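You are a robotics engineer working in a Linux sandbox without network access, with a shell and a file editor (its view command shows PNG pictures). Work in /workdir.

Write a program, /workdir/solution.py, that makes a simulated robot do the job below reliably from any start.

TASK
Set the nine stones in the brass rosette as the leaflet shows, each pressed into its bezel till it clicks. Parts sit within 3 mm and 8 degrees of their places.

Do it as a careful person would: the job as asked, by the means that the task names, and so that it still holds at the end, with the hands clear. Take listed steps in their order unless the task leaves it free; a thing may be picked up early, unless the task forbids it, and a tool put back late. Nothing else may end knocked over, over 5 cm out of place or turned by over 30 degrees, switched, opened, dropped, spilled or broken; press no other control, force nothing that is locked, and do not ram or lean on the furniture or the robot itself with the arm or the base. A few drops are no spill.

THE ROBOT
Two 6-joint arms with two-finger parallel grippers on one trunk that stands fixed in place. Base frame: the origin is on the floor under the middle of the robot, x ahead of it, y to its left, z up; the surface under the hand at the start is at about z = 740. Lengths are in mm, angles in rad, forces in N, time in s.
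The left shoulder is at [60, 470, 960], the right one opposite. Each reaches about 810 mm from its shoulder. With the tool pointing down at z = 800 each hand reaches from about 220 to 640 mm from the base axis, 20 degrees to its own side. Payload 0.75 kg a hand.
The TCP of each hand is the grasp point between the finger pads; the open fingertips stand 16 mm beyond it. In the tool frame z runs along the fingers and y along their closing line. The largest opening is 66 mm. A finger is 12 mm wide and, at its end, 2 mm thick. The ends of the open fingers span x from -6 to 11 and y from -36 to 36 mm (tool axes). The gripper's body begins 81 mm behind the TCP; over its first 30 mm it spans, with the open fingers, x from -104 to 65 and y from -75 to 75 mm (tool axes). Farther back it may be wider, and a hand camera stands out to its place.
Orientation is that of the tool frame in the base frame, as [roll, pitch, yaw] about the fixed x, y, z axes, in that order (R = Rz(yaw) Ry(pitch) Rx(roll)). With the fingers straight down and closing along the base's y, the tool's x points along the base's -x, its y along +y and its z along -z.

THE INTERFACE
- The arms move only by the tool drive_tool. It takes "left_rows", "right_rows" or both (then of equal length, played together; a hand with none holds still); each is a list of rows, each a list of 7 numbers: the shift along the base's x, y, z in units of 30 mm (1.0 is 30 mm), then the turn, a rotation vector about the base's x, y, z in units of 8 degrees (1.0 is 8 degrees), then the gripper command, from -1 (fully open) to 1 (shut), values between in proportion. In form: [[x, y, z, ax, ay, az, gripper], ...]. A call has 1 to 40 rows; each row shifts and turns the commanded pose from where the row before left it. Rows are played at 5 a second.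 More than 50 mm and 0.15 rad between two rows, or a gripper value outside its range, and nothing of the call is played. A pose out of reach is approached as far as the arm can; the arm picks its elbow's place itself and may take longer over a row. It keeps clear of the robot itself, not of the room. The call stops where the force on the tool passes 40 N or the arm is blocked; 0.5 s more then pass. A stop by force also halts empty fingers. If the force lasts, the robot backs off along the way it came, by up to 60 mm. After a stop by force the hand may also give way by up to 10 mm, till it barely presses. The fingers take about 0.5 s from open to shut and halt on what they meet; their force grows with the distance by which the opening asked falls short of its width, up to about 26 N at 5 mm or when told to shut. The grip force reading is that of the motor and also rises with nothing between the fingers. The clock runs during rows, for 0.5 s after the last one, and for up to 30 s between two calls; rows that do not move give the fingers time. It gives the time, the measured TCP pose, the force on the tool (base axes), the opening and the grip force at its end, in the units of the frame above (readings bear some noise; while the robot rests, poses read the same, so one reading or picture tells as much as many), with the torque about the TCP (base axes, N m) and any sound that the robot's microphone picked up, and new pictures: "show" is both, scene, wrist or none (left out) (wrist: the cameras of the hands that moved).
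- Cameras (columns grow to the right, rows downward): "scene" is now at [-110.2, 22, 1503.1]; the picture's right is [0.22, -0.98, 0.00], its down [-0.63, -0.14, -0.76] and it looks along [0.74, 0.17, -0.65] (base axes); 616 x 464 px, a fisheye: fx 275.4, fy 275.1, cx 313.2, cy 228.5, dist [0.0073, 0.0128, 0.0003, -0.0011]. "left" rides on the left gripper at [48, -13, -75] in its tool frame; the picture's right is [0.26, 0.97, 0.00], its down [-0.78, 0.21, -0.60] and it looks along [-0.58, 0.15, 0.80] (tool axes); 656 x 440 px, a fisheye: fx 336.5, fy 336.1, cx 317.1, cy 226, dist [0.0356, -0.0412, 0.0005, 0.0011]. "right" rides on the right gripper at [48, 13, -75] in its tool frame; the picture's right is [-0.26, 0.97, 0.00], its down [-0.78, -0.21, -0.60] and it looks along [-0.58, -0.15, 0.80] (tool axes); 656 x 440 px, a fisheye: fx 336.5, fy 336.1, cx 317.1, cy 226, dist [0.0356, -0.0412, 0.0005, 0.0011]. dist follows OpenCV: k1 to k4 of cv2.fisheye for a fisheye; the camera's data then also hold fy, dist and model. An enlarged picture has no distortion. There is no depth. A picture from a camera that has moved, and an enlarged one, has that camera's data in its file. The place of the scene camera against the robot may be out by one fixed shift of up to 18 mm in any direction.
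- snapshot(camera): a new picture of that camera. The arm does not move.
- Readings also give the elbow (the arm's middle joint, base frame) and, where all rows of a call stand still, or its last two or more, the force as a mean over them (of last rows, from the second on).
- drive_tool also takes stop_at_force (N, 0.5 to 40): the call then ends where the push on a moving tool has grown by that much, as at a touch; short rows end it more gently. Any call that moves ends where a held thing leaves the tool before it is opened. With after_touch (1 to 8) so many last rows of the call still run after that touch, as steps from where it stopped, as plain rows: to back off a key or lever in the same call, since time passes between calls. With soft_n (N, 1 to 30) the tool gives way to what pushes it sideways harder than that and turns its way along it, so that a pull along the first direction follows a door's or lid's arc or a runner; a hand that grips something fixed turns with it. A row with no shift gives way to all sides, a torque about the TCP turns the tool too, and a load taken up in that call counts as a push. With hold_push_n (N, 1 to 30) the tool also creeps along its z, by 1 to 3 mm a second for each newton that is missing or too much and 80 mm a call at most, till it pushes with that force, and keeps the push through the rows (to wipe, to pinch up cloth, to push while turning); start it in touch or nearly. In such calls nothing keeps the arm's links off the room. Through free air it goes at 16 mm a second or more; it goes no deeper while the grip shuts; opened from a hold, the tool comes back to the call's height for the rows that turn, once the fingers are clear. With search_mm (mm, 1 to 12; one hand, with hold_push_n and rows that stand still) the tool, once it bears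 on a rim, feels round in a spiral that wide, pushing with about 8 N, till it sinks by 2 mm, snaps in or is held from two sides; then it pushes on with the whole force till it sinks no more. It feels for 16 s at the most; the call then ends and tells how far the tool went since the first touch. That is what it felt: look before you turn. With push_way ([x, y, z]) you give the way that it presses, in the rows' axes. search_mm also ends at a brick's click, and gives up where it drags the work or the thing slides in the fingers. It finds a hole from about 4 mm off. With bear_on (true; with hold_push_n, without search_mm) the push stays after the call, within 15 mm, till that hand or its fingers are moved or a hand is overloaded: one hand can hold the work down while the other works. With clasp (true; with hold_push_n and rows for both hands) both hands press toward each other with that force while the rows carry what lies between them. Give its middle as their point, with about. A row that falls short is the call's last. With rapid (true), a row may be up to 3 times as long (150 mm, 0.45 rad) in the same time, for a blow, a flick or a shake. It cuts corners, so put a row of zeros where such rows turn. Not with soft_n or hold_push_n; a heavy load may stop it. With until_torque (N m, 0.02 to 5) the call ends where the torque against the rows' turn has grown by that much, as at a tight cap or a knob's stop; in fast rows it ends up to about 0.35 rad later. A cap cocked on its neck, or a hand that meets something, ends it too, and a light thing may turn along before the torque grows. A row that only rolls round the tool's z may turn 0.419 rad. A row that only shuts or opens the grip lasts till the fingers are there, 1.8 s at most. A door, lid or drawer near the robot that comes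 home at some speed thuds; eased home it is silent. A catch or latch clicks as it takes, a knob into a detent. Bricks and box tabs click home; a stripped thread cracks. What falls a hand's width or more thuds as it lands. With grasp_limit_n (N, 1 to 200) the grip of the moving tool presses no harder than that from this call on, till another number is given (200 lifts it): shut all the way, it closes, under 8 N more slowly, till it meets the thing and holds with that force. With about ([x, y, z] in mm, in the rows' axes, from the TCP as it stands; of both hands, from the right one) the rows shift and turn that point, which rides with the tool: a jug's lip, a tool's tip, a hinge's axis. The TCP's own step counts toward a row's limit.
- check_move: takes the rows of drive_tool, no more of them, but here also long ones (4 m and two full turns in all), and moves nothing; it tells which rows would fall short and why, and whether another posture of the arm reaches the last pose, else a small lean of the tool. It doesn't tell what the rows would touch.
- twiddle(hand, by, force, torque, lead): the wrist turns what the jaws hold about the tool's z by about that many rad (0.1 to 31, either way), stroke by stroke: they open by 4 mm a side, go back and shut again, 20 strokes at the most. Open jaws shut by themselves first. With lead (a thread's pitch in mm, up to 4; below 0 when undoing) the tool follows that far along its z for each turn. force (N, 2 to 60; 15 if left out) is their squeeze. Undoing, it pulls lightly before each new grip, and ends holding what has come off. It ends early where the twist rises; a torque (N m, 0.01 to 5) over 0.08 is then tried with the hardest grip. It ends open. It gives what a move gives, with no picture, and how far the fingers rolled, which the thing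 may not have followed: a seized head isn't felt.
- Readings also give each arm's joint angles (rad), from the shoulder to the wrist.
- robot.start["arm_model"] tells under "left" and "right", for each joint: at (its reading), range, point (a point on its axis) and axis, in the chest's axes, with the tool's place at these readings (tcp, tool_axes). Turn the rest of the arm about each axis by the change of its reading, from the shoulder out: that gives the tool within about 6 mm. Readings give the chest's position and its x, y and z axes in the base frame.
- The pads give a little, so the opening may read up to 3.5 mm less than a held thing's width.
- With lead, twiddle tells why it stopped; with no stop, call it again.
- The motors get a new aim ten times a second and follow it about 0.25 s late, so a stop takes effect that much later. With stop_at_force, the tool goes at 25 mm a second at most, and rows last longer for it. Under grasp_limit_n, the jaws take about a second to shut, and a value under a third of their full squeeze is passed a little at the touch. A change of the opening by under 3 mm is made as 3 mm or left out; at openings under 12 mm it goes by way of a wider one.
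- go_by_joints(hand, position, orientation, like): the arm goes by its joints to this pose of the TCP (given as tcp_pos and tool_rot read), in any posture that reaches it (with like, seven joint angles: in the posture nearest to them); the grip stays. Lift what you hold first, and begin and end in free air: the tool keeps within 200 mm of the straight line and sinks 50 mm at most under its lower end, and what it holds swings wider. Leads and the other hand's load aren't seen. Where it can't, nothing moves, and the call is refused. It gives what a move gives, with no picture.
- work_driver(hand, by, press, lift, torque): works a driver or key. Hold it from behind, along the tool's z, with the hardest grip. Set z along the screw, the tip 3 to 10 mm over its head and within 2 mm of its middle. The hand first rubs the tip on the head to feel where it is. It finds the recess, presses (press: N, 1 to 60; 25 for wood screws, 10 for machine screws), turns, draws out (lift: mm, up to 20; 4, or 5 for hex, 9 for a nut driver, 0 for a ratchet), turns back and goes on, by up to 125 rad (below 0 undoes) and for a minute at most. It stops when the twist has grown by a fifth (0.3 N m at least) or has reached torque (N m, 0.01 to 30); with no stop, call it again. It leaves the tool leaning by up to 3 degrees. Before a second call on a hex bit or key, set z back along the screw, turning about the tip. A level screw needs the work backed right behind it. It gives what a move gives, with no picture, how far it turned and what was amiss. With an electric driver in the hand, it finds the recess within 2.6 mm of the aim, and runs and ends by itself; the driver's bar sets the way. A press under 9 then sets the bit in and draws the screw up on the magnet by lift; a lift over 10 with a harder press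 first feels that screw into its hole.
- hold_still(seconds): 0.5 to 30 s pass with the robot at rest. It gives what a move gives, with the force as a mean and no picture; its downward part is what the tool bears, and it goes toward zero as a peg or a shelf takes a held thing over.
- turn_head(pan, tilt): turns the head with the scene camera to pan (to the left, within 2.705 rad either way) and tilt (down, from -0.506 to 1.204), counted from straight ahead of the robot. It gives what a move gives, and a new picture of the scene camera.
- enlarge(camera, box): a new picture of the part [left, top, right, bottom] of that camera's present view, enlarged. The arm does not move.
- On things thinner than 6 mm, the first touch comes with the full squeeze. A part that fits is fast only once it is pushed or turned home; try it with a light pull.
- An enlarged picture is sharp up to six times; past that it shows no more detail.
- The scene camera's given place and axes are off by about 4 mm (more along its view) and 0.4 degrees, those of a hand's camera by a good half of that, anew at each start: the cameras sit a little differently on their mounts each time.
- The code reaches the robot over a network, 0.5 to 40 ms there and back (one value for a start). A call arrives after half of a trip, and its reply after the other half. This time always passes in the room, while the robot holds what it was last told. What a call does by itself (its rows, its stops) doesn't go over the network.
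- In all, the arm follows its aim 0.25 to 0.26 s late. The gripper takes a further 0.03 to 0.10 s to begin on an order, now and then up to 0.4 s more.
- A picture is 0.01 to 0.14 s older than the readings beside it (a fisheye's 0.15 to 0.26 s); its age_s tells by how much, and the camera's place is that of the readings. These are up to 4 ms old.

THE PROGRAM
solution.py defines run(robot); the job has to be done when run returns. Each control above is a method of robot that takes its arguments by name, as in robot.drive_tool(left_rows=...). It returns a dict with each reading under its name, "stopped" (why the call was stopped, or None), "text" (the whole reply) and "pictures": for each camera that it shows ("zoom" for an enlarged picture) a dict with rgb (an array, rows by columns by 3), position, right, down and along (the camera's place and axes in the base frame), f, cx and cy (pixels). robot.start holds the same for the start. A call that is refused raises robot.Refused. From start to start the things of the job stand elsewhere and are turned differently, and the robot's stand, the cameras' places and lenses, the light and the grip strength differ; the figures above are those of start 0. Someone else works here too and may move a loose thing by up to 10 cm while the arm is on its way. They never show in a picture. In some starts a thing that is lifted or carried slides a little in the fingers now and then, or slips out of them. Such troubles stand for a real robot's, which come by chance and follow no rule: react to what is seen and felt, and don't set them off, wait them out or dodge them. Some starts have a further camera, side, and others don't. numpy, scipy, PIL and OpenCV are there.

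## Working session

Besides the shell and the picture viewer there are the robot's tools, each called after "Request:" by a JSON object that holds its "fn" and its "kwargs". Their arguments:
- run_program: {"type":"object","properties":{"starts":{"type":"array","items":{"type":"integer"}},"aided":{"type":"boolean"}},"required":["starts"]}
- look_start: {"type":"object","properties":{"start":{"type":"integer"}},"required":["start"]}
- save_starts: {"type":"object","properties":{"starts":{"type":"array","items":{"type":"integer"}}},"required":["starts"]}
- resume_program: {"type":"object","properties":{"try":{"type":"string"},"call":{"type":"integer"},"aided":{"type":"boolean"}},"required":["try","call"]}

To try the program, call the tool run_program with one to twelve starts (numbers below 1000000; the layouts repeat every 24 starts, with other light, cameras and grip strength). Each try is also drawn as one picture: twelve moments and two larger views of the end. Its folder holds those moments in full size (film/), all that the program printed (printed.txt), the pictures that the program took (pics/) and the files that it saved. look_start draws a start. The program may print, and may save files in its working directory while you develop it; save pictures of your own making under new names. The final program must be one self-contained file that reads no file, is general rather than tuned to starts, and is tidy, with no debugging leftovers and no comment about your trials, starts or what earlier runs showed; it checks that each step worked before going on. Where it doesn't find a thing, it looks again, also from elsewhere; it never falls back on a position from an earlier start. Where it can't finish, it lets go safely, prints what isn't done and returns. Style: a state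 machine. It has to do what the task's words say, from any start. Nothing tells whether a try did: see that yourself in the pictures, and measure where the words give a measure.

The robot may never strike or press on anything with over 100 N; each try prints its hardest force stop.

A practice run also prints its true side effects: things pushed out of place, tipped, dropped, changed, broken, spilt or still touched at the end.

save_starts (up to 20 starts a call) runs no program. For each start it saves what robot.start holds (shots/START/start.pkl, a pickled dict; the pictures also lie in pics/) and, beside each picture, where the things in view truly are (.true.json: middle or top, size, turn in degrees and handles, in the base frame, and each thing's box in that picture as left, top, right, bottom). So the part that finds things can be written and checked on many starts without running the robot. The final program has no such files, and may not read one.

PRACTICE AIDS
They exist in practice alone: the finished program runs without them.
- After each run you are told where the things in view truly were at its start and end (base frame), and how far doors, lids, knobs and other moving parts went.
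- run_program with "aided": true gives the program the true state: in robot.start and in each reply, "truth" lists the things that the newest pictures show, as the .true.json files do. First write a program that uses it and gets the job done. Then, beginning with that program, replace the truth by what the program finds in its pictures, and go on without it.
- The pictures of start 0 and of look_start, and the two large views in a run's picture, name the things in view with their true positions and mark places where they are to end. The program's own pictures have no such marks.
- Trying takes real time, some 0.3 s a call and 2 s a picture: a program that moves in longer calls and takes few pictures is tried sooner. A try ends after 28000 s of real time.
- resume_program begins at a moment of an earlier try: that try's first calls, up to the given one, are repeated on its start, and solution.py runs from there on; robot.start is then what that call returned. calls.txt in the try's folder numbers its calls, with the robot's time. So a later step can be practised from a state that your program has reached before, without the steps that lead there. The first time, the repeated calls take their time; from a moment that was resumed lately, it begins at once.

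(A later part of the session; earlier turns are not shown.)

Request:
{"fn": "run_program", "kwargs": {"starts": [1,2,3]}}

```text
start 1: the program ran to its end; ended at 1172 s after 1108 calls; force stops 0; side effects: none; picture: runs/015_start1/film.png
truly, at the start (base frame, mm): turquoise drop stone middle [396.0, 319.0, 748.0], turned 64.0 degrees; carnelian square stone middle [532.0, -102.0, 749.0], turned -113.0 degrees; lapis oval stone middle [351.0, 8.0, 749.0], turned 49.0 degrees; citrine triangle stone middle [362.0, 167.0, 749.0], turned 100.0 degrees; jade oblong stone middle [334.0, -86.0, 749.0], turned 90.0 degrees; rose quartz marquise stone middle [533.0, -166.0, 749.0], turned -145.0 degrees; onyx hexagon stone middle [531.0, 209.0, 749.0], turned -18.0 degrees; amethyst trapeze stone middle [630.0, -190.0, 748.0], turned -9.0 degrees; glass eye cabochon middle [675.0, 152.0, 749.0], turned 0.0 degrees; brass rosette middle [520.0, 40.0, 745.0], turned -90.0 degrees
truly, at the end (base frame, mm): turquoise drop stone middle [575.0, 39.0, 754.0], turned -90.0 degrees; carnelian square stone middle [553.0, -7.0, 754.0], turned -90.0 degrees; lapis oval stone middle [507.0, -26.0, 754.0], turned 90.0 degrees; citrine triangle stone middle [460.0, -9.0, 754.0], turned 150.0 degrees; jade oblong stone middle [441.0, 40.0, 754.0], turned 90.0 degrees; rose quartz marquise stone middle [460.0, 86.0, 754.0], turned -89.0 degrees; onyx hexagon stone middle [507.0, 106.0, 754.0], turned -30.0 degrees; amethyst trapeze stone middle [555.0, 88.0, 754.0], turned -90.0 degrees; glass eye cabochon middle [507.0, 40.0, 754.0], turned -7.0 degrees
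Setback: the onyx hexagon has slid in the fingers
Setback: the rose quartz marquise has slid in the fingers
Setback: the amethyst trapeze isn't where it was
Setback: the amethyst trapeze has slid in the fingers
Setback: the citrine triangle has slid in the fingers
Setback: the citrine triangle has slid in the fingers
Setback: the left arm was stopped: stopped in row 6 (left hand): the held thing left the tool; the commanded pose is now the measured one
All nine stones are set.

start 2: the program ran to its end; ended at 1016 s after 1004 calls; force stops 0; side effects: none; picture: runs/015_start2/film.png
truly, at the start (base frame, mm): turquoise drop stone middle [589.0, 211.0, 748.0], turned 29.0 degrees; carnelian square stone middle [549.0, -218.0, 749.0], turned 141.0 degrees; lapis oval stone middle [314.0, -258.0, 749.0], turned 38.0 degrees; citrine triangle stone middle [633.0, 153.0, 749.0], turned -21.0 degrees; jade oblong stone middle [541.0, 151.0, 749.0], turned -148.0 degrees; rose quartz marquise stone middle [667.0, -198.0, 749.0], turned 30.0 degrees; onyx hexagon stone middle [439.0, 164.0, 749.0], turned -144.0 degrees; amethyst trapeze stone middle [488.0, -336.0, 748.0], turned -78.0 degrees; glass eye cabochon middle [551.0, 93.0, 749.0], turned 127.0 degrees; brass rosette middle [520.0, -60.0, 745.0], turned -90.0 degrees
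truly, at the end (base frame, mm): turquoise drop stone middle [579.0, -67.0, 754.0], turned -95.0 degrees; carnelian square stone middle [553.0, -111.0, 754.0], turned 175.0 degrees; lapis oval stone middle [505.0, -126.0, 754.0], turned 82.0 degrees; citrine triangle stone middle [461.0, -101.0, 754.0], turned -94.0 degrees; jade oblong stone middle [445.0, -54.0, 754.0], turned -95.0 degrees; rose quartz marquise stone middle [469.0, -10.0, 754.0], turned 85.0 degrees; onyx hexagon stone middle [517.0, 5.0, 754.0], turned -155.0 degrees; amethyst trapeze stone middle [563.0, -17.0, 754.0], turned -96.0 degrees; glass eye cabochon middle [511.0, -60.0, 754.0], turned 97.0 degrees
Setback: the left arm was stopped: stopped in row 9 (left hand): the held thing left the tool; the commanded pose is now the measured one
Setback: the rosette isn't where it was
Setback: the rosette isn't where it was
Setback: the rosette isn't where it was
All nine stones are set.

start 3: the program ran to its end; ended at 646 s after 598 calls; force stops 0; side effects: none; picture: runs/015_start3/film.png
truly, at the start (base frame, mm): turquoise drop stone middle [534.0, 259.0, 748.0], turned -17.0 degrees; carnelian square stone middle [418.0, -112.0, 749.0], turned 8.0 degrees; lapis oval stone middle [416.0, -9.0, 749.0], turned -83.0 degrees; jade oblong stone middle [454.0, 207.0, 749.0], turned 7.0 degrees; rose quartz marquise stone middle [602.0, -194.0, 749.0], turned 33.0 degrees; onyx hexagon stone middle [459.0, 155.0, 749.0], turned 8.0 degrees; amethyst trapeze stone middle [491.0, -188.0, 748.0], turned 157.0 degrees; glass eye cabochon middle [361.0, 61.0, 749.0], turned 176.0 degrees; brass rosette middle [570.0, -10.0, 745.0], turned -90.0 degrees
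truly, at the end (base frame, mm): turquoise drop stone middle [453.0, -108.0, 754.0], turned -99.0 degrees; carnelian square stone middle [417.0, -251.0, 749.0], turned -5.0 degrees; lapis oval stone middle [376.0, -163.0, 754.0], turned -99.0 degrees; citrine triangle stone middle [541.0, 120.0, 749.0], turned 0.0 degrees; jade oblong stone middle [321.0, -88.0, 754.0], turned 81.0 degrees; rose quartz marquise stone middle [636.0, -198.0, 749.0], turned -72.0 degrees; onyx hexagon stone middle [396.0, -32.0, 754.0], turned -38.0 degrees; amethyst trapeze stone middle [491.0, -188.0, 748.0], turned 157.0 degrees; glass eye cabochon middle [386.0, -98.0, 754.0], turned 163.0 degrees; brass rosette middle [396.0, -99.0, 745.0], turned -99.0 degrees; wall charm leaflet middle [822.0, -19.0, 873.0], turned -87.0 degrees; strand bale middle [940.0, -440.0, 775.0], turned -92.0 degrees
Setback: the right arm was stopped: stopped in row 5 (right hand): the held thing left the tool; the commanded pose is now the measured one
Setback: the fingers haven't got the rose quartz marquise
Setback: a pose is out of the right arm's reach
Setback: a pose is out of the right arm's reach
Setback: a pose is out of the right arm's reach
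Setback: a pose is out of the right arm's reach
Setback: a pose is out of the right arm's reach
Setback: a pose is out of the right arm's reach
Setback: a pose is out of the right arm's reach
Setback: a pose is out of the right arm's reach
Setback: a pose is out of the right arm's reach
Setback: a pose is out of the right arm's reach
Setback: a pose is out of the right arm's reach
Setback: a pose is out of the right arm's reach
Setback: a pose is out of the right arm's reach
Setback: a pose is out of the right arm's reach
Not set: rose quartz marquise, carnelian square, amethyst trapeze, citrine triangle.
```

```bash
cd /workdir; grep -v creep runs/015_start3/dbg.txt | tail -90
```

```text
458   stone 0.78 237 [-0.32 -0.08 -0.15 -0.01  0.01 -0.17]
458 learn right before [-0.32 -0.08 -1.15 -0.01  0.01 -0.17] after [-0.28 -0.06 -1.   -0.02  0.01 -0.17]
460   stone 0.76 230 [-0.2  -0.06  0.4  -0.    0.02  0.27]
468 at grip [0.78 0.4  0.76] [-0.2  0.8  1.6]
469 gripped 22.40 of 23.43 [-0.03 -0.25  1.17]
470   first 0.72 [ 0.    0.24  0.02  0.01 -0.02 -0.09]
472   held 0.73 [ 0.02 -0.02  0.02  0.01 -0.03  0.23] 22.40
472 == INSERT onyx hexagon
474   held 0.75 [ 0.02  0.03  0.01  0.02 -0.02 -0.09] 22.40
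474   rosette 0.75 178 [-0.25 -0.74  0.04  0.04  0.04 -0.1 ]
474 learn right before [-0.25 -0.74  0.04  0.04  0.04 -0.1 ] after [-0.19 -0.62  0.03  0.04  0.04 -0.09]
481   held 0.72 [ 0.03 -0.12  0.01 -0.02 -0.02 -0.04] 22.40
481   rosette 0.56 128 [-0.22 -0.03 -0.02 -0.02  0.01 -0.06]
485 OFFSET [-0.27 -0.86  5.32  0.03 -0.03 -0.  ] overhang 0.88 [-0.6 -0.7  0.8]
491 OFFSET [-0.07  0.46  1.26  0.37 -0.04  0.06] overhang 0.44 [-1.8 -2.7  5.7]
493 == PRESS onyx hexagon
494   rosette 0.71 195 [ 0.26  0.02  0.02  0.02 -0.01  0.15]
494 LOOSE 0.83 [ 0.02  0.51  2.   -0.01 -0.02  1.01]
507 touch [ 0.34  0.42 -0.91]
508 press 12 [ 0.09  0.45 -0.55] [-1.03 -1.1  14.2 ] False
509 TEXT ['heard: snap']
509 press 17 [0.51 0.97 0.42] [-1.41 -2.02 17.21] True
510 press 22 [0.39 0.87 0.47] [-2.58 -3.47 22.37] True
511 == SURVEY onyx hexagon
514 == DECIDE onyx hexagon
514 == PICK lapis oval
514 take right risk 0.04 width 19.92 q [ 1.16  0.89  1.16  0.    1.05 -0.65]
516   stone 0.99 180 [-0.97 -1.   -1.01 -0.03  0.02 -0.38]
516 learn right before [-0.97 -1.   -2.01 -0.03  0.02 -0.38] after [-0.85 -0.83 -1.91 -0.03  0.02 -0.38]
518   stone 1.00 180 [ 0.26  0.54 -0.45 -0.02  0.01 -0.38]
526 at grip [0.53 0.21 0.85] [-0.8 -0.3  1.5]
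527 gripped 18.70 of 19.92 [0.3  1.72 7.83]
528   first 0.93 [-0.11 -0.39 -0.    0.   -0.    0.23]
530   held 0.96 [-0.1   0.    0.01 -0.   -0.   -0.53] 18.70
530 == INSERT lapis oval
532   held 0.82 [ 0.16  0.02  0.01 -0.   -0.    0.69] 18.70
532   rosette 0.92 354 [-0.43 -0.86 -0.2   0.02  0.01  0.02]
532 learn right before [-0.43 -0.86 -0.2   0.02  0.01  0.02] after [-0.3  -0.71 -0.15  0.04 -0.    0.02]
539   held 0.71 [ 0.04  0.04  0.01 -0.   -0.   -0.91] 18.70
539   rosette 0.84 243 [ 0.15 -0.01 -0.04  0.01  0.02  0.03]
543 OFFSET [ 0.08 -0.27  6.54  0.28  0.15 -0.78] overhang 0.37 [0.  0.  1.6]
548 OFFSET [-0.37  0.12  1.4   0.41  0.37 -0.78] overhang 0.44 [ 0.3 -0.4  6. ]
550 == PRESS lapis oval
551   rosette 0.83 333 [-0.26  0.05  0.04  0.01 -0.02 -0.13]
551 LOOSE 0.51 [ 0.74  0.13  2.   -0.01 -0.    5.3 ]
564 touch [-0.62 -0.9  -1.03]
565 TEXT ['heard: snap']
565 press 12 [-0.21 -0.66 -0.07] [-1.33 -1.06 14.17] True
566 press 17 [-0.28 -0.73 -0.01] [-2.01 -1.73 18.76] True
567 == SURVEY lapis oval
570 == DECIDE lapis oval
570 == PICK rose quartz marquise
570 take right risk 0.89 width 31.20 q [ 0.47  1.19  0.57  0.01  1.35 -2.69]
572   stone 1.00 186 [ 1.52 -0.55  2.18 -0.03 -0.01 -0.01]
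572 learn right before [ 1.52 -0.55  1.18 -0.03 -0.01 -0.01] after [ 1.09 -0.38  1.06 -0.04  0.01 -0.01]
574   stone 1.00 188 [-0.19 -0.64  1.63 -0.03 -0.01 -0.04]
581 at grip [-0.03 -0.17  0.92] [1.6 1.  0.4]
582 gripped 0.00 of 31.20 [-4.2  -2.09  0.83]
583   first 0.00 [0. 0. 0. 0. 0. 0.]
583 SETBACK the fingers haven't got the rose quartz marquise
583 == RECOVER rose quartz marquise
585 SETBACK a pose is out of the right arm's reach
585 == RECOVER rose quartz marquise
586 SETBACK a pose is out of the right arm's reach
586 == RECOVER rose quartz marquise
587 SETBACK a pose is out of the right arm's reach
587 == RECOVER rose quartz marquise
588 SETBACK a pose is out of the right arm's reach
588 == RECOVER rose quartz marquise
589 SETBACK a pose is out of the right arm's reach
589 == RECOVER rose quartz marquise
590 SETBACK a pose is out of the right arm's reach
590 == RECOVER rose quartz marquise
591 SETBACK a pose is out of the right arm's reach
591 == RECOVER rose quartz marquise
592 SETBACK a pose is out of the right arm's reach
592 == RECOVER rose quartz marquise
593 SETBACK a pose is out of the right arm's reach
593 == RECOVER rose quartz marquise
594 SETBACK a pose is out of the right arm's reach
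594 == RECOVER rose quartz marquise
595 SETBACK a pose is out of the right arm's reach
595 == RECOVER rose quartz marquise
596 SETBACK a pose is out of the right arm's reach
596 == RECOVER rose quartz marquise
597 SETBACK a pose is out of the right arm's reach
597 == RECOVER rose quartz marquise
598 SETBACK a pose is out of the right arm's reach
598 == FINISH rose quartz marquise
598 cpu 25.00
```

```bash
cd /workdir; for s in 1 2; do echo START $s; grep -E "==|SETBACK|OFFSET|LOOSE|touch|press|held|slid|first" runs/015_start$s/dbg.txt | grep -vE "== (SURVEY|DECIDE|PRESS)" | cut -c1-120; done | head -330
```

```text
START 1
14 == SHIFT citrine triangle
39   first 0.83 [-0.33  0.63 -0.01  0.03  0.05 -0.31]
54 == SLIDE citrine triangle
54 slide left lean 14.00 [405. 120.]
102 slid [-3.26  3.6  -0.27] [ 8.33 -7.43 -2.8 ] 43.80
103 slid [-0.71  1.7   0.04] [ 6.86 -5.94 -4.18] 43.80
104 slid [1.13 1.02 0.53] [ 6.42 -5.89 -5.2 ] 43.80
105 slid [1.01 0.02 0.59] [ 5.64 -4.9  -5.59] 43.80
106 slid [ 1.64 -0.55  0.66] [ 2.81 -3.26 -4.93] 43.80
111 == SHIFT glass eye
126   first 0.80 [-0.72  0.59 -0.02 -0.    0.01  9.41]
143 == PICK glass eye
156   first 0.97 [-0.84  0.71 -0.03 -0.01  0.02  2.62]
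158   held 0.95 [ 0.02 -0.04 -0.04  0.01  0.02 10.61] 35.80
158 == INSERT glass eye
160   held 0.91 [ 0.09  0.04 -0.01 -0.   -0.    4.07] 35.80
169   held 0.94 [-0.12  0.03  0.01  0.   -0.    0.31] 35.80
173 OFFSET [ 0.32 -0.09  5.68 -1.02 -0.6   0.07] overhang 0.33 [ 1.4 -0.2  1.5]
179 OFFSET [ 0.22 -0.08  2.08 -1.02 -0.6   0.07] overhang 0.23 [-0.3  0.4  5.4]
182 LOOSE 0.86 [ 0.05  0.03  2.04  0.   -0.01  1.05]
196 touch [-1.5   0.94 -0.96]
197 press 12 [-1.62  1.08 -0.74] [-0.21 -0.1  12.67] False
198 press 17 [-1.69  1.13 -0.46] [-1.51  0.87 17.85] False
199 press 22 [-1.19  1.32  0.48] [-3.19  2.2  23.17] True
200 press 26 [-1.14  1.43  0.48] [-3.99  3.2  28.86] True
204 == SHIFT jade oblong
229   first 0.80 [-0.21 -0.02 -0.01 -0.02 -0.07  0.3 ]
244 == PICK jade oblong
258   first 0.74 [ 1.   -0.09  0.    0.01 -0.04 -0.33]
260   held 0.69 [-0.02 -0.04 -0.01  0.01 -0.05  0.3 ] 14.70
260 == INSERT jade oblong
262   held 0.74 [-0.02  0.06 -0.01  0.03 -0.05 -0.05] 14.70
269   held 0.74 [ 0.01  0.08 -0.01  0.02 -0.04  0.1 ] 14.70
273 OFFSET [-0.32  0.56  5.96 -0.16 -0.23 -0.16] overhang 0.58 [0.8 0.3 0.5]
279 OFFSET [ 0.48 -0.46 -0.02 -0.38 -0.4  -0.15] overhang 0.62 [ 0.6 -0.2  6.3]
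282 LOOSE 0.76 [-0.05 -0.77  2.   -0.01  0.03  0.31]
296 touch [-0.13  0.6  -0.6 ]
297 press 12 [-0.35  1.01  0.6 ] [-1.01  0.29 14.3 ] True
298 press 17 [-0.41  1.13  0.65] [-1.49  1.52 18.56] True
302 == PICK turquoise drop
317   first 0.64 [ 0.34 -0.3  -0.01 -0.   -0.01  0.51]
319   held 0.59 [-0.25  0.22 -0.   -0.01 -0.   -0.46] 20.20
319 == INSERT turquoise drop
321   held 0.63 [ 0.07 -0.16 -0.01 -0.01 -0.    0.94] 20.20
329   held 0.61 [ 0.19  0.06 -0.01 -0.   -0.    0.23] 20.20
333 OFFSET [ 0.18  0.46  6.01 -0.44 -0.6   0.06] overhang 0.50 [ 0.7 -1.5  1.3]
338 OFFSET [-0.74  0.31  1.91 -0.44 -0.6  -0.05] overhang 0.80 [-1.6  1.4  6.6]
341 LOOSE 0.95 [ 0.13  0.4   1.98 -0.02  0.   -0.29]
355 touch [ 0.03  0.86 -0.43]
356 press 12 [-0.1   0.79  0.81] [-1.5   0.42 13.81] True
357 press 17 [-0.16  0.79  0.78] [-1.77  0.56 17.76] True
361 == PICK onyx hexagon
375   first 0.80 [-0.17 -0.63  0.01  0.04  0.    0.08]
377   held 0.82 [-0.   -0.02 -0.    0.05  0.01  0.07] 22.10
377 == INSERT onyx hexagon
379   held 0.83 [ 0.02  0.01 -0.01  0.04  0.02  0.13] 22.10
386   held 0.81 [-0.53  0.16 -0.03  0.05 -0.01  0.39] 22.10
386 SETBACK the onyx hexagon has slid in the fingers
386 == RECOVER onyx hexagon
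401 == PICK onyx hexagon
415   first 0.80 [-0.07  0.11 -0.01  0.02  0.01  0.08]
417   held 0.81 [ 0.06 -0.03 -0.03  0.04  0.01  0.06] 22.10
417 == INSERT onyx hexagon
419   held 0.82 [ 0.01 -0.04 -0.03  0.04  0.03  0.06] 22.10
426   held 0.81 [-0.06  0.06 -0.01  0.02  0.02 -0.11] 22.10
429 OFFSET [-0.02 -0.51  6.56  0.15 -0.33 -0.09] overhang 0.46 [ 0.6 -0.5  1.9]
434 OFFSET [ 0.46 -0.38  1.2   0.12 -0.59 -0.36] overhang 0.60 [-0.9 -0.9  6.9]
437 LOOSE 0.75 [ 0.29 -0.07  1.98 -0.02  0.01 -1.15]
452 touch [-1.14  1.24 -0.42]
453 press 12 [-1.25  1.17 -0.01] [-0.21  0.4  14.79] False
454 press 17 [-0.8   1.52  0.77] [-1.5   0.67 17.94] True
455 press 22 [-0.93  1.57  0.9 ] [-2.63  1.51 23.97] True
459 == PICK lapis oval
473   first 0.84 [ 0.47  0.11  0.01 -0.01 -0.    0.26]
475   held 0.77 [-0.06 -0.01 -0.01 -0.    0.   -0.87] 18.60
475 == INSERT lapis oval
477   held 0.88 [ 0.22 -0.02  0.   -0.    0.   -0.74] 18.60
485   held 0.84 [ 0.02 -0.01  0.01  0.01  0.    0.37] 18.20
489 OFFSET [ 0.51  0.37  5.74 -0.33  0.33  0.64] overhang 0.70 [ 2.  -0.7  1.6]
495 OFFSET [ 0.21  0.01  0.8  -0.45  0.43  0.53] overhang 0.24 [-1.6  1.6  6.4]
498 LOOSE 0.76 [-0.95  0.38  2.01 -0.    0.   -0.9 ]
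511 touch [ 0.03 -0.1  -1.11]
512 press 12 [ 0.26 -0.05  0.19] [-1.11  1.36 14.11] True
513 press 17 [0.26 0.05 0.23] [-0.95  1.04 17.5 ] True
517 == SHIFT rose quartz marquise
531   first 0.89 [ 0.29  0.39 -0.01 -0.   -0.01 -0.28]
548 == PICK rose quartz marquise
563   first 0.85 [ 0.32  1.11  0.01  0.   -0.01 -0.46]
565   held 0.72 [ 0.06 -0.04 -0.01  0.02  0.    0.04] 16.60
565 == INSERT rose quartz marquise
567   held 0.66 [-0.9  -0.15 -0.   -0.    0.01  0.11] 16.60
567 SETBACK the rose quartz marquise has slid in the fingers
567 == RECOVER rose quartz marquise
580 == PICK rose quartz marquise
594   first 0.77 [-0.13  1.46 -0.01  0.01 -0.   -0.3 ]
596   held 0.74 [ 0.02 -0.11 -0.02  0.01  0.    0.64] 16.60
596 == INSERT rose quartz marquise
598   held 0.77 [-0.07  0.05  0.01  0.   -0.   -0.3 ] 16.60
605   held 0.76 [-0.05 -0.03  0.01 -0.   -0.    0.04] 16.60
609 OFFSET [-0.13  0.2   6.58 -0.07 -0.67  0.17] overhang 0.24 [ 0.1 -1.1  1.6]
615 OFFSET [ 0.23  0.17  0.16 -0.05 -0.78  0.17] overhang 0.32 [-0.1  0.9  5.7]
618 LOOSE 0.70 [ 0.42  0.09  2.   -0.01 -0.01  2.81]
631 touch [-0.64  1.06 -0.57]
632 press 12 [-0.36  1.09  0.58] [ 0.01 -0.57 11.71] True
633 press 17 [-0.42  1.12  0.64] [-1.86  1.58 19.96] True
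637 == SHIFT carnelian square
651   first 0.87 [ 0.28  0.05 -0.01 -0.05  0.01 -0.24]
667 == PICK carnelian square
682   first 0.85 [ 0.67 -0.25 -0.01  0.04 -0.03 -0.52]
684   held 0.81 [-0.02 -0.04 -0.03  0.03 -0.04  0.1 ] 20.80
684 == INSERT carnelian square
686   held 0.82 [ 0.09  0.02 -0.02  0.02 -0.03 -0.07] 20.80
693   held 0.80 [-0.02  0.04 -0.01  0.03 -0.04  0.21] 20.80
697 OFFSET [-0.4   0.68  4.86 -0.03  0.26  0.02] overhang 0.76 [-0.7  0.9  1.8]
704 OFFSET [ 0.49  0.08  0.13 -0.15  0.32  0.13] overhang 0.51 [-1.9  2.6  5.3]
707 LOOSE 0.83 [-0.67 -0.02  2.01  0.01  0.01 -0.36]
718 touch [ 0.65  0.23 -0.96]
719 press 12 [-0.77  1.28 -0.45] [-0.89  0.69 13.86] False
720 press 17 [-0.75  1.25 -0.34] [-1.03  0.66 17.42] False
721 press 22 [-0.58  0.99  0.68] [-2.49  2.17 21.82] True
722 press 26 [-0.65  1.06  0.77] [-3.34  3.24 27.49] True
726 == SHIFT amethyst trapeze
744   first 0.58 [-0.41 -0.26  0.    0.01  0.06 -0.08]
760 == PICK amethyst trapeze
762 SETBACK the amethyst trapeze isn't where it was
762 == RECOVER amethyst trapeze
768 == PICK amethyst trapeze
782   first 0.81 [ 0.99  0.13  0.01  0.02 -0.01 -0.08]
784   held 0.63 [-0.34  0.52 -0.01 -0.02 -0.02  0.02] 18.90
784 SETBACK the amethyst trapeze has slid in the fingers
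784 == RECOVER amethyst trapeze
798 == PICK amethyst trapeze
812   first 0.87 [-0.02  0.    0.01  0.02 -0.03  0.2 ]
814   held 0.83 [-0.03  0.07 -0.01  0.02 -0.04 -0.22] 18.90
814 == INSERT amethyst trapeze
816   held 0.78 [ 0.02 -0.08  0.01  0.02 -0.02 -0.02] 18.90
823   held 0.80 [ 0.03  0.05  0.01  0.02 -0.01  0.15] 18.90
827 OFFSET [ 0.03  0.59  5.81 -0.38 -0.14 -0.03] overhang 0.55 [ 0.9 -0.8  1.7]
832 OFFSET [ 0.03 -0.48  0.03 -0.67 -0.27 -0.07] overhang 0.45 [0.1 0.6 5.6]
835 LOOSE 0.80 [-0.31  0.58  2.    0.03 -0.02  0.02]
848 touch [-1.24  0.54 -0.24]
849 press 12 [-0.95  0.36  0.85] [ 0.48 -0.32 13.04] True
850 press 17 [-1.09  0.53  1.02] [-0.92  0.85 17.88] True
854 == PICK citrine triangle
869   first 0.78 [-0.79  0.48 -0.03  0.   -0.03  0.45]
871   held 0.74 [-0.08 -0.1  -0.03 -0.01 -0.02  0.39] 22.70
871 == INSERT citrine triangle
873   held 0.69 [ 0.02  0.05 -0.02 -0.   -0.02 -0.  ] 22.70
881   held 0.36 [ 0.38  0.05 -0.   -0.    0.    1.87] 22.70
881 SETBACK the citrine triangle has slid in the fingers
881 == RECOVER citrine triangle
894 == PICK citrine triangle
908   first 0.78 [-0.61  0.46 -0.02 -0.01 -0.02  0.02]
910   held 0.77 [-0.11 -0.08 -0.03 -0.01 -0.02  0.43] 22.70
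910 == INSERT citrine triangle
912   held 0.72 [ 0.1   0.04 -0.02 -0.02 -0.02 -0.39] 22.70
919   held 0.37 [ 0.09 -0.72 -0.    0.    0.    0.77] 22.70
919 SETBACK the citrine triangle has slid in the fingers
919 == RECOVER citrine triangle
932 == PICK citrine triangle
946   first 0.80 [ 0.26 -0.09 -0.02  0.01 -0.03  0.47]
948   held 0.78 [-0.05 -0.09 -0.04 -0.01 -0.01  0.24] 22.70
948 == INSERT citrine triangle
950   held 0.72 [ 0.02  0.1  -0.02 -0.01 -0.02 -0.17] 22.70
957   held 0.75 [ 0.04 -0.01 -0.01 -0.01 -0.02 -0.05] 22.70
961 OFFSET [ 0.68 -0.22  5.96 -0.28  0.58 -0.08] overhang 0.68 [ 0.2 -0.8  1.5]
966 OFFSET [-0.29 -0.29  1.21 -0.42  0.77  0.1 ] overhang 0.40 [ 0.1 -1.   6.5]
969 LOOSE 0.69 [-0.03  0.    2.01 -0.01 -0.01 -0.36]
983 touch [-0.04  1.24 -1.07]
984 press 12 [-0.01  1.29 -0.89] [-0.07  0.02 14.43] False
985 press 17 [0.07 1.18 0.21] [-0.73  1.01 17.37] True
986 press 22 [-0.03  1.26  0.24] [-2.32  3.04 23.21] True
991 == SLIDE citrine triangle
991 slide left lean 8.00 [507.2   27.83]
1009 slid [ 2.68 -2.48 -0.17] [-7.37  8.1   6.89] 43.80
1010 slid [ 1.8  -0.32  0.07] [-9.4   9.18  9.08] 43.80
1011 slid [ 1.75  0.81 -0.21] [-9.89  8.66  7.65] 43.20
1012 TEXT ['stopped in row 6 (left hand): the held thing left the tool; the commanded pose is now the measured one']
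1012 SETBACK the left arm was stopped: stopped in row 6 (left hand): the held thing left the tool; the commanded pose is
1012 == RECOVER citrine triangle
1018 == SLIDE citrine triangle
1018 slide left lean 8.00 [507.2   27.83]
1044 slid [ 2.87  0.03 -0.11] [-10.02   8.94   4.17] 43.80
1045 slid [ 1.76  0.67 -0.09] [-8.14  6.97  2.36] 43.80
1050 == SLIDE citrine triangle
1050 slide left lean 8.00 [507.2   27.83]
1079 slid [2.73 0.28 0.48] [-11.25  10.63  16.32] 43.80
1080 slid [2.63 0.28 0.18] [-6.8   5.6   7.01] 43.80
1084 == SLIDE citrine triangle
1084 slide left lean 8.00 [507.2   27.83]
1103 slid [2.73 0.51 0.36] [-10.5    9.94  10.35] 43.80
1104 slid [2.63 0.61 0.36] [-11.26  10.3   10.27] 43.80
1108 == FINISH citrine triangle
START 2
14 == SLIDE None
24 slide right lean 8.00 [ 420. -135.]
50 slid [-2.26 -1.99  0.05] [ 8.76  7.86 -1.88] 43.50
51 slid [-2.11 -1.28  0.01] [ 7.35  6.82 -2.66] 43.50
52 slid [ 0.03  0.69 -0.12] [ 7.06  6.16 -3.87] 43.30
53 slid [-1.22 -0.03 -0.07] [ 6.25  5.54 -4.03] 43.30
54 slid [-0.72  0.37 -0.07] [ 5.96  5.26 -3.8 ] 43.30
59 == SHIFT glass eye
83   first 0.97 [ 0.83 -0.26 -0.02  0.02  0.02 -0.09]
85 TEXT ['stopped in row 9 (left hand): the held thing left the tool; the commanded pose is now the measured one']
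85 SETBACK the left arm was stopped: stopped in row 9 (left hand): the held thing left the tool; the commanded pose is n
85 == RECOVER glass eye
90 == SHIFT glass eye
103   first 0.91 [ -0.46  -0.07  -0.04   0.     0.02 -11.43]
118 == PICK glass eye
132   first 0.96 [ 0.22 -0.15 -0.02 -0.01  0.01  1.26]
134   held 0.89 [-0.02 -0.06 -0.05 -0.02  0.01 -3.08] 35.70
134 == INSERT glass eye
136   held 0.94 [ 0.02 -0.02 -0.02 -0.    0.   -0.93] 35.70
144   held 0.97 [ 0.01  0.   -0.    0.   -0.   -0.45] 35.70
148 OFFSET [-0.27 -0.35  5.89  0.21 -0.07 -0.81] overhang 0.46 [1.3 1.  1.3]
154 OFFSET [ 0.74  1.18  0.82  0.68 -0.28 -0.77] overhang 1.41 [1.2 2.5 8.6]
157 LOOSE 0.84 [ -0.02   0.1    2.02  -0.    -0.   -15.85]
170 touch [-0.03  0.65 -1.91]
171 press 12 [-0.19  0.84 -1.74] [-1.48 -1.82 14.83] False
172 press 17 [ 0.02  0.98 -0.64] [-2.1  -2.39 17.53] True
173 press 22 [-0.16  1.02 -0.59] [-3.82 -3.74 23.39] True
177 == SHIFT jade oblong
191   first 0.77 [-0.73  0.34  0.01  0.04  0.06  0.37]
208 == PICK jade oblong
222   first 0.76 [ 0.35  0.25 -0.01 -0.03 -0.06  0.6 ]
224   held 0.76 [-0.   -0.01 -0.01 -0.02 -0.06 -0.02] 14.70
224 == INSERT jade oblong
226   held 0.77 [ 0.02 -0.09 -0.   -0.03 -0.03 -0.  ] 14.70
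233   held 0.77 [ 0.   -0.    0.   -0.03 -0.02 -0.24] 14.70
238 OFFSET [-0.15 -0.41  5.24 -0.06 -0.3   0.04] overhang 0.41 [0.5 0.8 1.6]
244 OFFSET [ 0.04  0.62  0.76  0.12 -0.41  0.06] overhang 0.62 [ 0.1 -0.2  6.2]
247 LOOSE 0.61 [ 0.08  0.8   2.01  0.03 -0.03  0.02]
260 touch [-0.52 -0.27 -1.19]
261 press 12 [-0.23  0.16 -0.11] [-2.04 -1.91 14.73] True
262 press 17 [-0.25  0.19 -0.13] [-2.23 -2.4  18.34] True
266 == SHIFT turquoise drop
282   first 0.89 [-0.36  0.16 -0.01  0.   -0.01  0.55]
299 == PICK turquoise drop
314   first 0.87 [ 0.34 -0.43 -0.    0.01 -0.    0.44]
316   held 0.96 [-0.02  0.09 -0.02  0.   -0.    0.96] 20.20
316 == INSERT turquoise drop
318   held 0.93 [-0.    0.04  0.01  0.01 -0.    1.17] 20.20
325   held 0.88 [-0.01 -0.02  0.01 -0.    0.    0.04] 20.20
330 OFFSET [-0.36 -0.57  5.6   0.46 -0.48 -0.11] overhang 0.67 [1.1 0.8 1.6]
336 OFFSET [ 0.13 -0.05  0.71  0.61 -0.63 -0.14] overhang 0.15 [-1.6 -1.8  5.9]
339 LOOSE 0.82 [ 0.36  0.15  2.02 -0.01  0.01 -0.06]
352 touch [-0.07 -1.13 -1.03]
353 press 12 [ 0.23 -0.87  0.06] [-0.6  -0.07 13.77] True
354 press 17 [ 0.13 -0.81  0.01] [-1.26 -1.08 17.76] True
358 == SHIFT onyx hexagon
373   first 0.75 [ 0.73 -0.43  0.01  0.01 -0.04 -0.16]
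389 == PICK onyx hexagon
403   first 0.68 [ 0.59  0.25  0.02  0.01 -0.01  1.04]
405   held 0.71 [-0.06  0.01  0.02 -0.01 -0.01 -0.33] 22.30
405 == INSERT onyx hexagon
407   held 0.70 [-0.01  0.03  0.02  0.   -0.02 -0.36] 22.30
414   held 0.64 [-0.27 -0.08  0.01 -0.01  0.02 -0.17] 22.30
418 OFFSET [-0.62  0.17  6.41 -0.09 -0.46  0.13] overhang 0.63 [1.3 0.8 1.4]
424 OFFSET [ 0.92  0.76  2.35 -0.04 -0.76  0.04] overhang 1.13 [ 0.2 -0.1  6.3]
427 LOOSE 0.61 [-0.21  0.29  2.01  0.01  0.02 -0.18]
439 touch [ 1.02  0.64 -1.4 ]
440 press 12 [ 0.22 -0.24 -0.85] [-0.4  -0.59 13.73] False
441 press 17 [0.4  0.16 0.14] [-0.68 -1.07 17.35] True
442 press 22 [0.23 0.19 0.09] [-1.79 -2.   22.2 ] True
446 == PICK lapis oval
460   first 0.73 [-0.62 -1.38  0.    0.01 -0.    3.41]
462   held 0.79 [ 0.27 -0.18  0.01  0.01  0.   -0.13] 18.50
462 == INSERT lapis oval
464   held 0.70 [ 0.19 -0.2   0.01  0.01 -0.   -0.5 ] 18.30
471   held 0.64 [ 0.05 -0.04  0.01  0.01  0.   -0.02] 18.30
475 OFFSET [-0.26  0.08  6.33 -0.35 -0.34  0.16] overhang 0.27 [0.9 1.2 1.9]
480 OFFSET [ 1.74 -0.76  1.99 -0.8  -0.68  0.43] overhang 1.88 [0.2 2.  7.4]
483 LOOSE 0.79 [ 0.32  0.11  2.   -0.01  0.   -6.69]
496 touch [-0.47 -0.74 -1.27]
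497 press 12 [-0.7  -0.63 -0.3 ] [ 0.12 -0.77 13.05] True
498 press 17 [-0.76 -0.74 -0.34] [-1.18 -1.59 18.58] True
502 == SHIFT rose quartz marquise
517   first 0.83 [ 0.61 -0.22  0.02  0.   -0.02 -1.52]
533 == PICK rose quartz marquise
547   first 0.85 [-0.11  0.6  -0.   -0.   -0.01  0.21]
549   held 0.79 [-0.17 -0.1  -0.01 -0.01  0.   -1.3 ] 16.60
549 == INSERT rose quartz marquise
551   held 0.84 [-0.05 -0.01 -0.02 -0.01  0.    0.19] 16.60
559   held 0.76 [ 0.01 -0.03 -0.01  0.    0.   -0.33] 16.60
563 OFFSET [-0.41  0.2   5.7  -0.6  -0.2  -0.1 ] overhang 0.44 [0.3 0.9 2.1]
568 OFFSET [ 0.4  -0.16  1.79 -0.68 -0.31 -0.08] overhang 0.40 [-0.6 -1.3  7. ]
571 LOOSE 0.77 [ 0.01 -0.21  2.    0.01 -0.    0.8 ]
585 touch [ 0.33 -0.22 -1.16]
586 press 12 [ 0.32  0.06 -0.01] [-1.23 -1.44 14.19] True
587 press 17 [ 0.29  0.08 -0.05] [-2.13 -2.81 18.11] True
591 == PICK carnelian square
605   first 0.84 [ 0.72 -1.14  0.01 -0.06 -0.   -0.4 ]
607   held 0.81 [ 0.01 -0.04  0.01 -0.05  0.    0.05] 20.80
607 == INSERT carnelian square
609   held 0.78 [-0.06 -0.05  0.01 -0.04  0.01  0.16] 20.80
616   held 0.86 [-0.03  0.08  0.02 -0.05  0.02 -0.33] 20.80
620 OFFSET [-0.57 -0.13  6.56  0.1  -0.06 -0.79] overhang 0.69 [ 0.7 -0.1  1.6]
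625 OFFSET [ 0.19  0.14  1.68  0.1  -0.34 -0.7 ] overhang 0.30 [-0.7 -1.2  5.9]
628 LOOSE 0.76 [-0.13  0.39  2.01  0.01 -0.01 -0.37]
642 touch [-0.13  0.38 -1.36]
643 press 12 [-0.06  0.72 -0.18] [-1.25 -1.39 13.68] True
644 press 17 [-0.19  0.75 -0.2 ] [-2.09 -1.69 18.35] True
648 == PICK amethyst trapeze
663   first 0.79 [ 0.14  0.33  0.01  0.01  0.02 -0.31]
665   held 0.81 [-0.02 -0.    0.01  0.01  0.02 -0.01] 26.00
665 == INSERT amethyst trapeze
667   held 0.82 [-0.05  0.05  0.01  0.02  0.03 -0.06] 26.00
676   held 0.79 [-0.02  0.04  0.02  0.03  0.03 -0.31] 26.00
681 OFFSET [-0.28 -0.03  5.21  0.17 -1.08 -0.82] overhang 0.38 [1.4 1.  1.8]
687 OFFSET [ 0.58 -0.22  1.44  0.13 -1.49 -0.67] overhang 0.72 [-0.9 -1.3  5.8]
690 LOOSE 0.53 [ 0.4   0.17  2.    0.   -0.   -1.09]
703 touch [-0.92  0.13 -1.05]
704 press 12 [-1.09  0.16 -0.88] [-0.01 -1.36 13.42] False
705 press 17 [-0.66  0.6  -0.04] [ 0.27 -0.92 16.43] True
706 press 22 [-0.77  0.51 -0.11] [-1.42 -2.58 21.84] True
710 == SHIFT citrine triangle
723   first 0.65 [ 0.15  1.59 -0.01  0.01 -0.04  1.34]
739 == PICK citrine triangle
753   first 0.83 [ 0.05  0.37  0.01 -0.01  0.01  0.51]
755   held 0.84 [-0.03 -0.    0.01 -0.02  0.02 -0.13] 22.90
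755 == INSERT citrine triangle
757   held 0.83 [ 0.01 -0.05  0.02 -0.01  0.01 -0.08] 22.90
764   held 0.81 [-0.03 -0.01  0.02 -0.01  0.02  0.07] 22.90
768 OFFSET [ 0.45 -0.73  6.   -0.03 -0.06  0.28] overhang 0.91 [0.8 0.  1.3]
774 OFFSET [ 0.56  0.39  0.61  0.19 -0.19  0.3 ] overhang 0.68 [0.3 1.1 6. ]
777 LOOSE 0.45 [ 0.05 -0.17  2.01 -0.01  0.    1.82]
790 touch [-0.84 -0.32 -1.52]
791 press 12 [-1.05 -0.53 -0.55] [-0.26  0.26 13.52] True
792 press 17 [-1.1  -0.55 -0.59] [-1.4  -1.16 18.87] True
```

```bash
cd /workdir; grep -v creep runs/015_start2/dbg.txt | sed -n '/^79[3-9] ==/,$p' | cut -c1-150 | head -120; grep -v creep runs/015_start1/dbg.txt | sed -n '/^991 ==/,$p' | cut -c1-150 | head -40
```

```text
793 == SURVEY citrine triangle
797 scene rosette 0.99 [ 421.81 -135.82  740.07   -0.     -0.     -5.08]
797 == DECIDE citrine triangle
797 == SLIDE citrine triangle
797 slide right lean 8.00 [507.06 -59.27]
799   rosette 0.81 186 [0.48 0.26 0.35 0.21 0.24 0.03]
799 learn right before [0.48 0.26 0.35 0.21 0.24 0.03] after [0.43 0.23 0.32 0.18 0.2  0.02]
801   rosette 0.73 139 [-0.23 -0.02 -0.05 -0.03  0.   -0.19]
801 learn right before [ 0.2   0.22  0.27  0.15  0.2  -0.17] after [ 0.24  0.2   0.27  0.19  0.24 -0.16]
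847 at grip [ 0.36  0.38 -0.46] [0.8 1.  5.2]
848 gripped 43.70 [1.68 1.51 2.97]
849   rosette 0.65 66 [ 0.35 -0.38  0.    0.   -0.01  0.18]
849 SETBACK the rosette isn't where it was
849 == RECOVER citrine triangle
853 == SURVEY citrine triangle
854 == DECIDE citrine triangle
854 == SLIDE citrine triangle
854 slide right lean 8.00 [507.06 -59.27]
856   rosette 0.82 195 [0.34 0.28 0.26 0.24 0.18 0.1 ]
856 learn right before [0.34 0.28 0.26 0.24 0.18 0.1 ] after [0.32 0.28 0.26 0.2  0.15 0.09]
858   rosette 0.76 141 [ 0.1  -0.49 -0.03 -0.03  0.   -0.18]
858 learn right before [ 0.42 -0.21  0.23  0.17  0.16 -0.09] after [ 0.44 -0.18  0.23  0.2   0.19 -0.08]
899 at grip [ 0.29 -0.04 -0.54] [1.1 0.5 3.6]
900 gripped 43.70 [0.92 1.18 1.97]
901   rosette 0.63 66 [ 0.13 -0.35  0.01  0.01 -0.02  0.04]
901 SETBACK the rosette isn't where it was
901 == RECOVER citrine triangle
905 == SURVEY citrine triangle
906 == DECIDE citrine triangle
906 == SLIDE citrine triangle
906 slide right lean 8.00 [507.06 -59.27]
908   rosette 0.78 182 [ 0.71 -0.81  0.39  0.22  0.2   0.09]
908 learn right before [ 0.71 -0.81  0.39  0.22  0.2   0.09] after [ 0.69 -0.74  0.38  0.19  0.17  0.08]
910   rosette 0.77 144 [ 0.06  0.24 -0.02 -0.03  0.   -0.08]
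910 learn right before [ 0.74 -0.5   0.36  0.16  0.17 -0.01] after [ 0.76 -0.54  0.37  0.19  0.19 -0.  ]
918 at grip [-0.09  0.48 -0.35] [0.7 0.6 2.1]
919 gripped 43.70 [0.17 0.2  5.64]
920   rosette 0.77 85 [-0.21 -0.43  0.01  0.   -0.01  0.01]
921 slid [2.79 3.3  0.53] [-8.47 -7.22  6.81] 43.30
922 slid [0.3  1.15 0.49] [-8.46 -8.22  7.47] 43.30
923 slid [-1.5  -0.84  0.45] [-8.6  -8.96  4.9 ] 43.00
924 slid [0.23 0.15 0.7 ] [-10.77 -10.03   6.56] 43.30
925 slid [-2.35 -2.31  0.68] [-2.02 -2.26  8.31] 43.00
926 == SURVEY citrine triangle
930 scene rosette 0.98 [505.41 -59.25 740.06   0.    -0.    -6.22]
930 == DECIDE citrine triangle
930 == SLIDE citrine triangle
930 slide right lean 8.00 [507.06 -59.27]
932   rosette 0.78 182 [ 0.39  0.25  0.24  0.11  0.18 -0.11]
932 learn right before [ 0.39  0.25  0.24  0.11  0.18 -0.11] after [ 0.32  0.22  0.19  0.08  0.15 -0.11]
934   rosette 0.78 144 [-0.31 -0.11 -0.1  -0.04  0.03 -0.03]
934 learn right before [ 0.01  0.11  0.09  0.05  0.18 -0.14] after [ 0.08  0.11  0.11  0.07  0.21 -0.13]
943 at grip [-0.06  0.51  0.07] [-0.4 -0.5  2.9]
944 gripped 43.70 [-3.6  -3.2   2.98]
945   rosette 0.76 84 [-0.25 -0.36 -0.01 -0.    0.01 -0.03]
946 slid [ 1.31 -0.25  0.31] [-10.86  -9.42  15.81] 43.30
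947 slid [ 1.31 -0.24  0.32] [-1.63 -0.53 10.42] 43.30
948 == SURVEY citrine triangle
952 scene rosette 0.98 [506.45 -58.7  740.06   0.    -0.    -5.62]
952 == DECIDE citrine triangle
952 == SLIDE citrine triangle
952 slide right lean 8.00 [507.06 -59.27]
954   rosette 0.84 196 [ 0.33  0.28 -0.29  0.17  0.2  -0.1 ]
954 learn right before [ 0.33  0.28 -0.29  0.17  0.2  -0.1 ] after [ 0.28  0.27 -0.21  0.14  0.16 -0.1 ]
956   rosette 0.79 146 [-0.19 -0.1   0.01  0.   -0.02 -0.02]
956 learn right before [ 0.1   0.18 -0.2   0.14  0.14 -0.12] after [ 0.15  0.16 -0.2   0.18  0.17 -0.12]
965 at grip [-0.1  -0.25 -0.29] [3.2 2.2 4.9]
966 gripped 43.70 [-2.17 -1.99  2.06]
967   rosette 0.77 86 [-0.07 -0.29  0.    0.   -0.   -0.1 ]
968 slid [ 0.1  -0.28  0.1 ] [ 5.74  5.71 -0.85] 43.30
969 slid [ 0.2  -0.21  0.09] [ 8.28  8.07 -0.91] 43.30
970 == SURVEY citrine triangle
973 == DECIDE citrine triangle
973 == SLIDE citrine triangle
973 slide right lean 8.00 [507.06 -59.27]
975   rosette 0.81 190 [ 0.87 -0.23 -0.23  0.07  0.19 -0.24]
975 learn right before [ 0.87 -0.23 -0.23  0.07  0.19 -0.24] after [ 0.77 -0.17 -0.22  0.06  0.15 -0.23]
977   rosette 0.74 138 [-0.31  0.2   0.04  0.05 -0.05 -0.04]
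977 learn right before [ 0.46  0.02 -0.18  0.11  0.1  -0.28] after [ 0.52 -0.02 -0.2   0.12  0.14 -0.27]
986 at grip [-0.03  0.13 -0.18] [2.8 3.5 6.3]
987 gripped 43.70 [0.71 0.52 7.79]
988   rosette 0.70 78 [ 0.52 -0.61  0.    0.    0.    0.01]
989 slid [ 0.4   0.82 -0.15] [-2.23 -1.2   9.52] 43.30
990 slid [0.24 0.67 0.01] [-11.39  -9.48  15.28] 43.30
991 == SURVEY citrine triangle
995 scene rosette 0.98 [507.83 -59.64 740.06   0.    -0.    -5.63]
995 == DECIDE citrine triangle
995 == SLIDE citrine triangle
995 slide right lean 8.00 [507.06 -59.27]
997   rosette 0.79 185 [ 0.2   0.34 -0.35  0.11  0.14 -0.14]
997 learn right before [ 0.2   0.34 -0.35  0.11  0.14 -0.14] after [ 0.22  0.31 -0.32  0.09  0.11 -0.15]
999   rosette 0.37 65 [-1.   -0.79 -0.07  0.01  0.02 -0.14]
999 SETBACK the rosette isn't where it was
999 == RECOVER citrine triangle
1003 == SURVEY citrine triangle
1004 == DECIDE citrine triangle
1004 == FINISH citrine triangle
1004 cpu 36.87
991 == DECIDE citrine triangle
991 == SLIDE citrine triangle
991 slide left lean 8.00 [507.2   27.83]
993   rosette 0.76 187 [ 0.67 -0.15 -0.75  0.11  0.16 -0.1 ]
993 learn left before [ 0.67 -0.15 -0.75  0.11  0.16 -0.1 ] after [ 0.62 -0.13 -0.71  0.09  0.14 -0.09]
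995   rosette 0.79 130 [-0.2  -0.19 -0.12  0.02 -0.02  0.08]
995 learn left before [ 0.41 -0.32 -0.83  0.11  0.12 -0.01] after [ 0.43 -0.3  -0.82  0.13  0.15 -0.02]
1006 at grip [ 0.22 -0.09 -0.37] [-0.5  0.5  3.2]
1007 gripped 43.80 [-0.42  1.36  7.58]
1008   rosette 0.60 71 [ 0.12 -0.2  -0.02  0.01  0.02  0.28]
1009 slid [ 2.68 -2.48 -0.17] [-7.37  8.1   6.89] 43.80
1010 slid [ 1.8  -0.32  0.07] [-9.4   9.18  9.08] 43.80
1011 slid [ 1.75  0.81 -0.21] [-9.89  8.66  7.65] 43.20
1012 TEXT ['stopped in row 6 (left hand): the held thing left the tool; the commanded pose is now the measured one']
1012 SETBACK the left arm was stopped: stopped in row 6 (left hand): the held thing left the tool; the commanded pose is now the measured one
1012 == RECOVER citrine triangle
1016 == SURVEY citrine triangle
1018 scene rosette 0.98 [480.88  48.81 740.08   0.    -0.    -0.77]
1018 == DECIDE citrine triangle
1018 == SLIDE citrine triangle
1018 slide left lean 8.00 [507.2   27.83]
1020   rosette 0.73 175 [ 0.68  0.43 -0.81  0.23  0.03  0.01]
1020 learn left before [ 0.68  0.43 -0.81  0.23  0.03  0.01] after [ 0.63  0.39 -0.7   0.19  0.02  0.01]
1022   rosette 0.73 135 [-0.12 -0.36 -0.1  -0.02  0.01 -0.1 ]
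1022 learn left before [ 0.51  0.03 -0.8   0.16  0.03 -0.09] after [ 0.51  0.05 -0.8   0.2   0.03 -0.08]
1041 at grip [ 0.25 -0.01 -0.61] [-1.2  0.6  5.3]
1042 gripped 43.80 [0.68 0.24 2.69]
1043   rosette 0.59 79 [ 0.13 -0.   -0.02  0.   -0.01  0.09]
1044 slid [ 2.87  0.03 -0.11] [-10.02   8.94   4.17] 43.80
1045 slid [ 1.76  0.67 -0.09] [-8.14  6.97  2.36] 43.80
1046 == SURVEY citrine triangle
1050 scene rosette 0.97 [503.11  28.58 740.1    0.    -0.    -0.27]
1050 == DECIDE citrine triangle
1050 == SLIDE citrine triangle
1050 slide left lean 8.00 [507.2   27.83]
1052   rosette 0.76 178 [ 1.44 -0.47 -0.45  0.19  0.08  0.01]
1052 learn left before [ 1.44 -0.47 -0.45  0.19  0.08  0.01] after [ 1.26 -0.37 -0.34  0.16  0.06  0.01]
1054   rosette 0.69 129 [-0.36  0.07 -0.14 -0.01  0.03  0.11]
1054 learn left before [ 0.9  -0.3  -0.48  0.15  0.09  0.12] after [ 0.93 -0.32 -0.47  0.18  0.1   0.11]
1076 at grip [-0.02  0.78 -0.66] [-5.8  5.6  5.4]
```

```bash
cd /workdir; python3 dev/show.py 015_start1 386 567 762 784 881 919; grep -E "^76[0-2] " runs/015_start1/dbg.txt
```

```text
760 scene amethyst trapeze 0.82 [299.87 -15.27 739.97  -0.49  -0.58 152.59]
760 == DECIDE amethyst trapeze
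760 == PICK amethyst trapeze
760 take left risk 0.04 width 20.16 q [ 1.12  0.86  1.23 -0.    0.98  2.25]
762   stone 0.00 0 [0. 0. 0. 0. 0. 0.]
762 SETBACK the amethyst trapeze isn't where it was
762 == RECOVER amethyst trapeze
```

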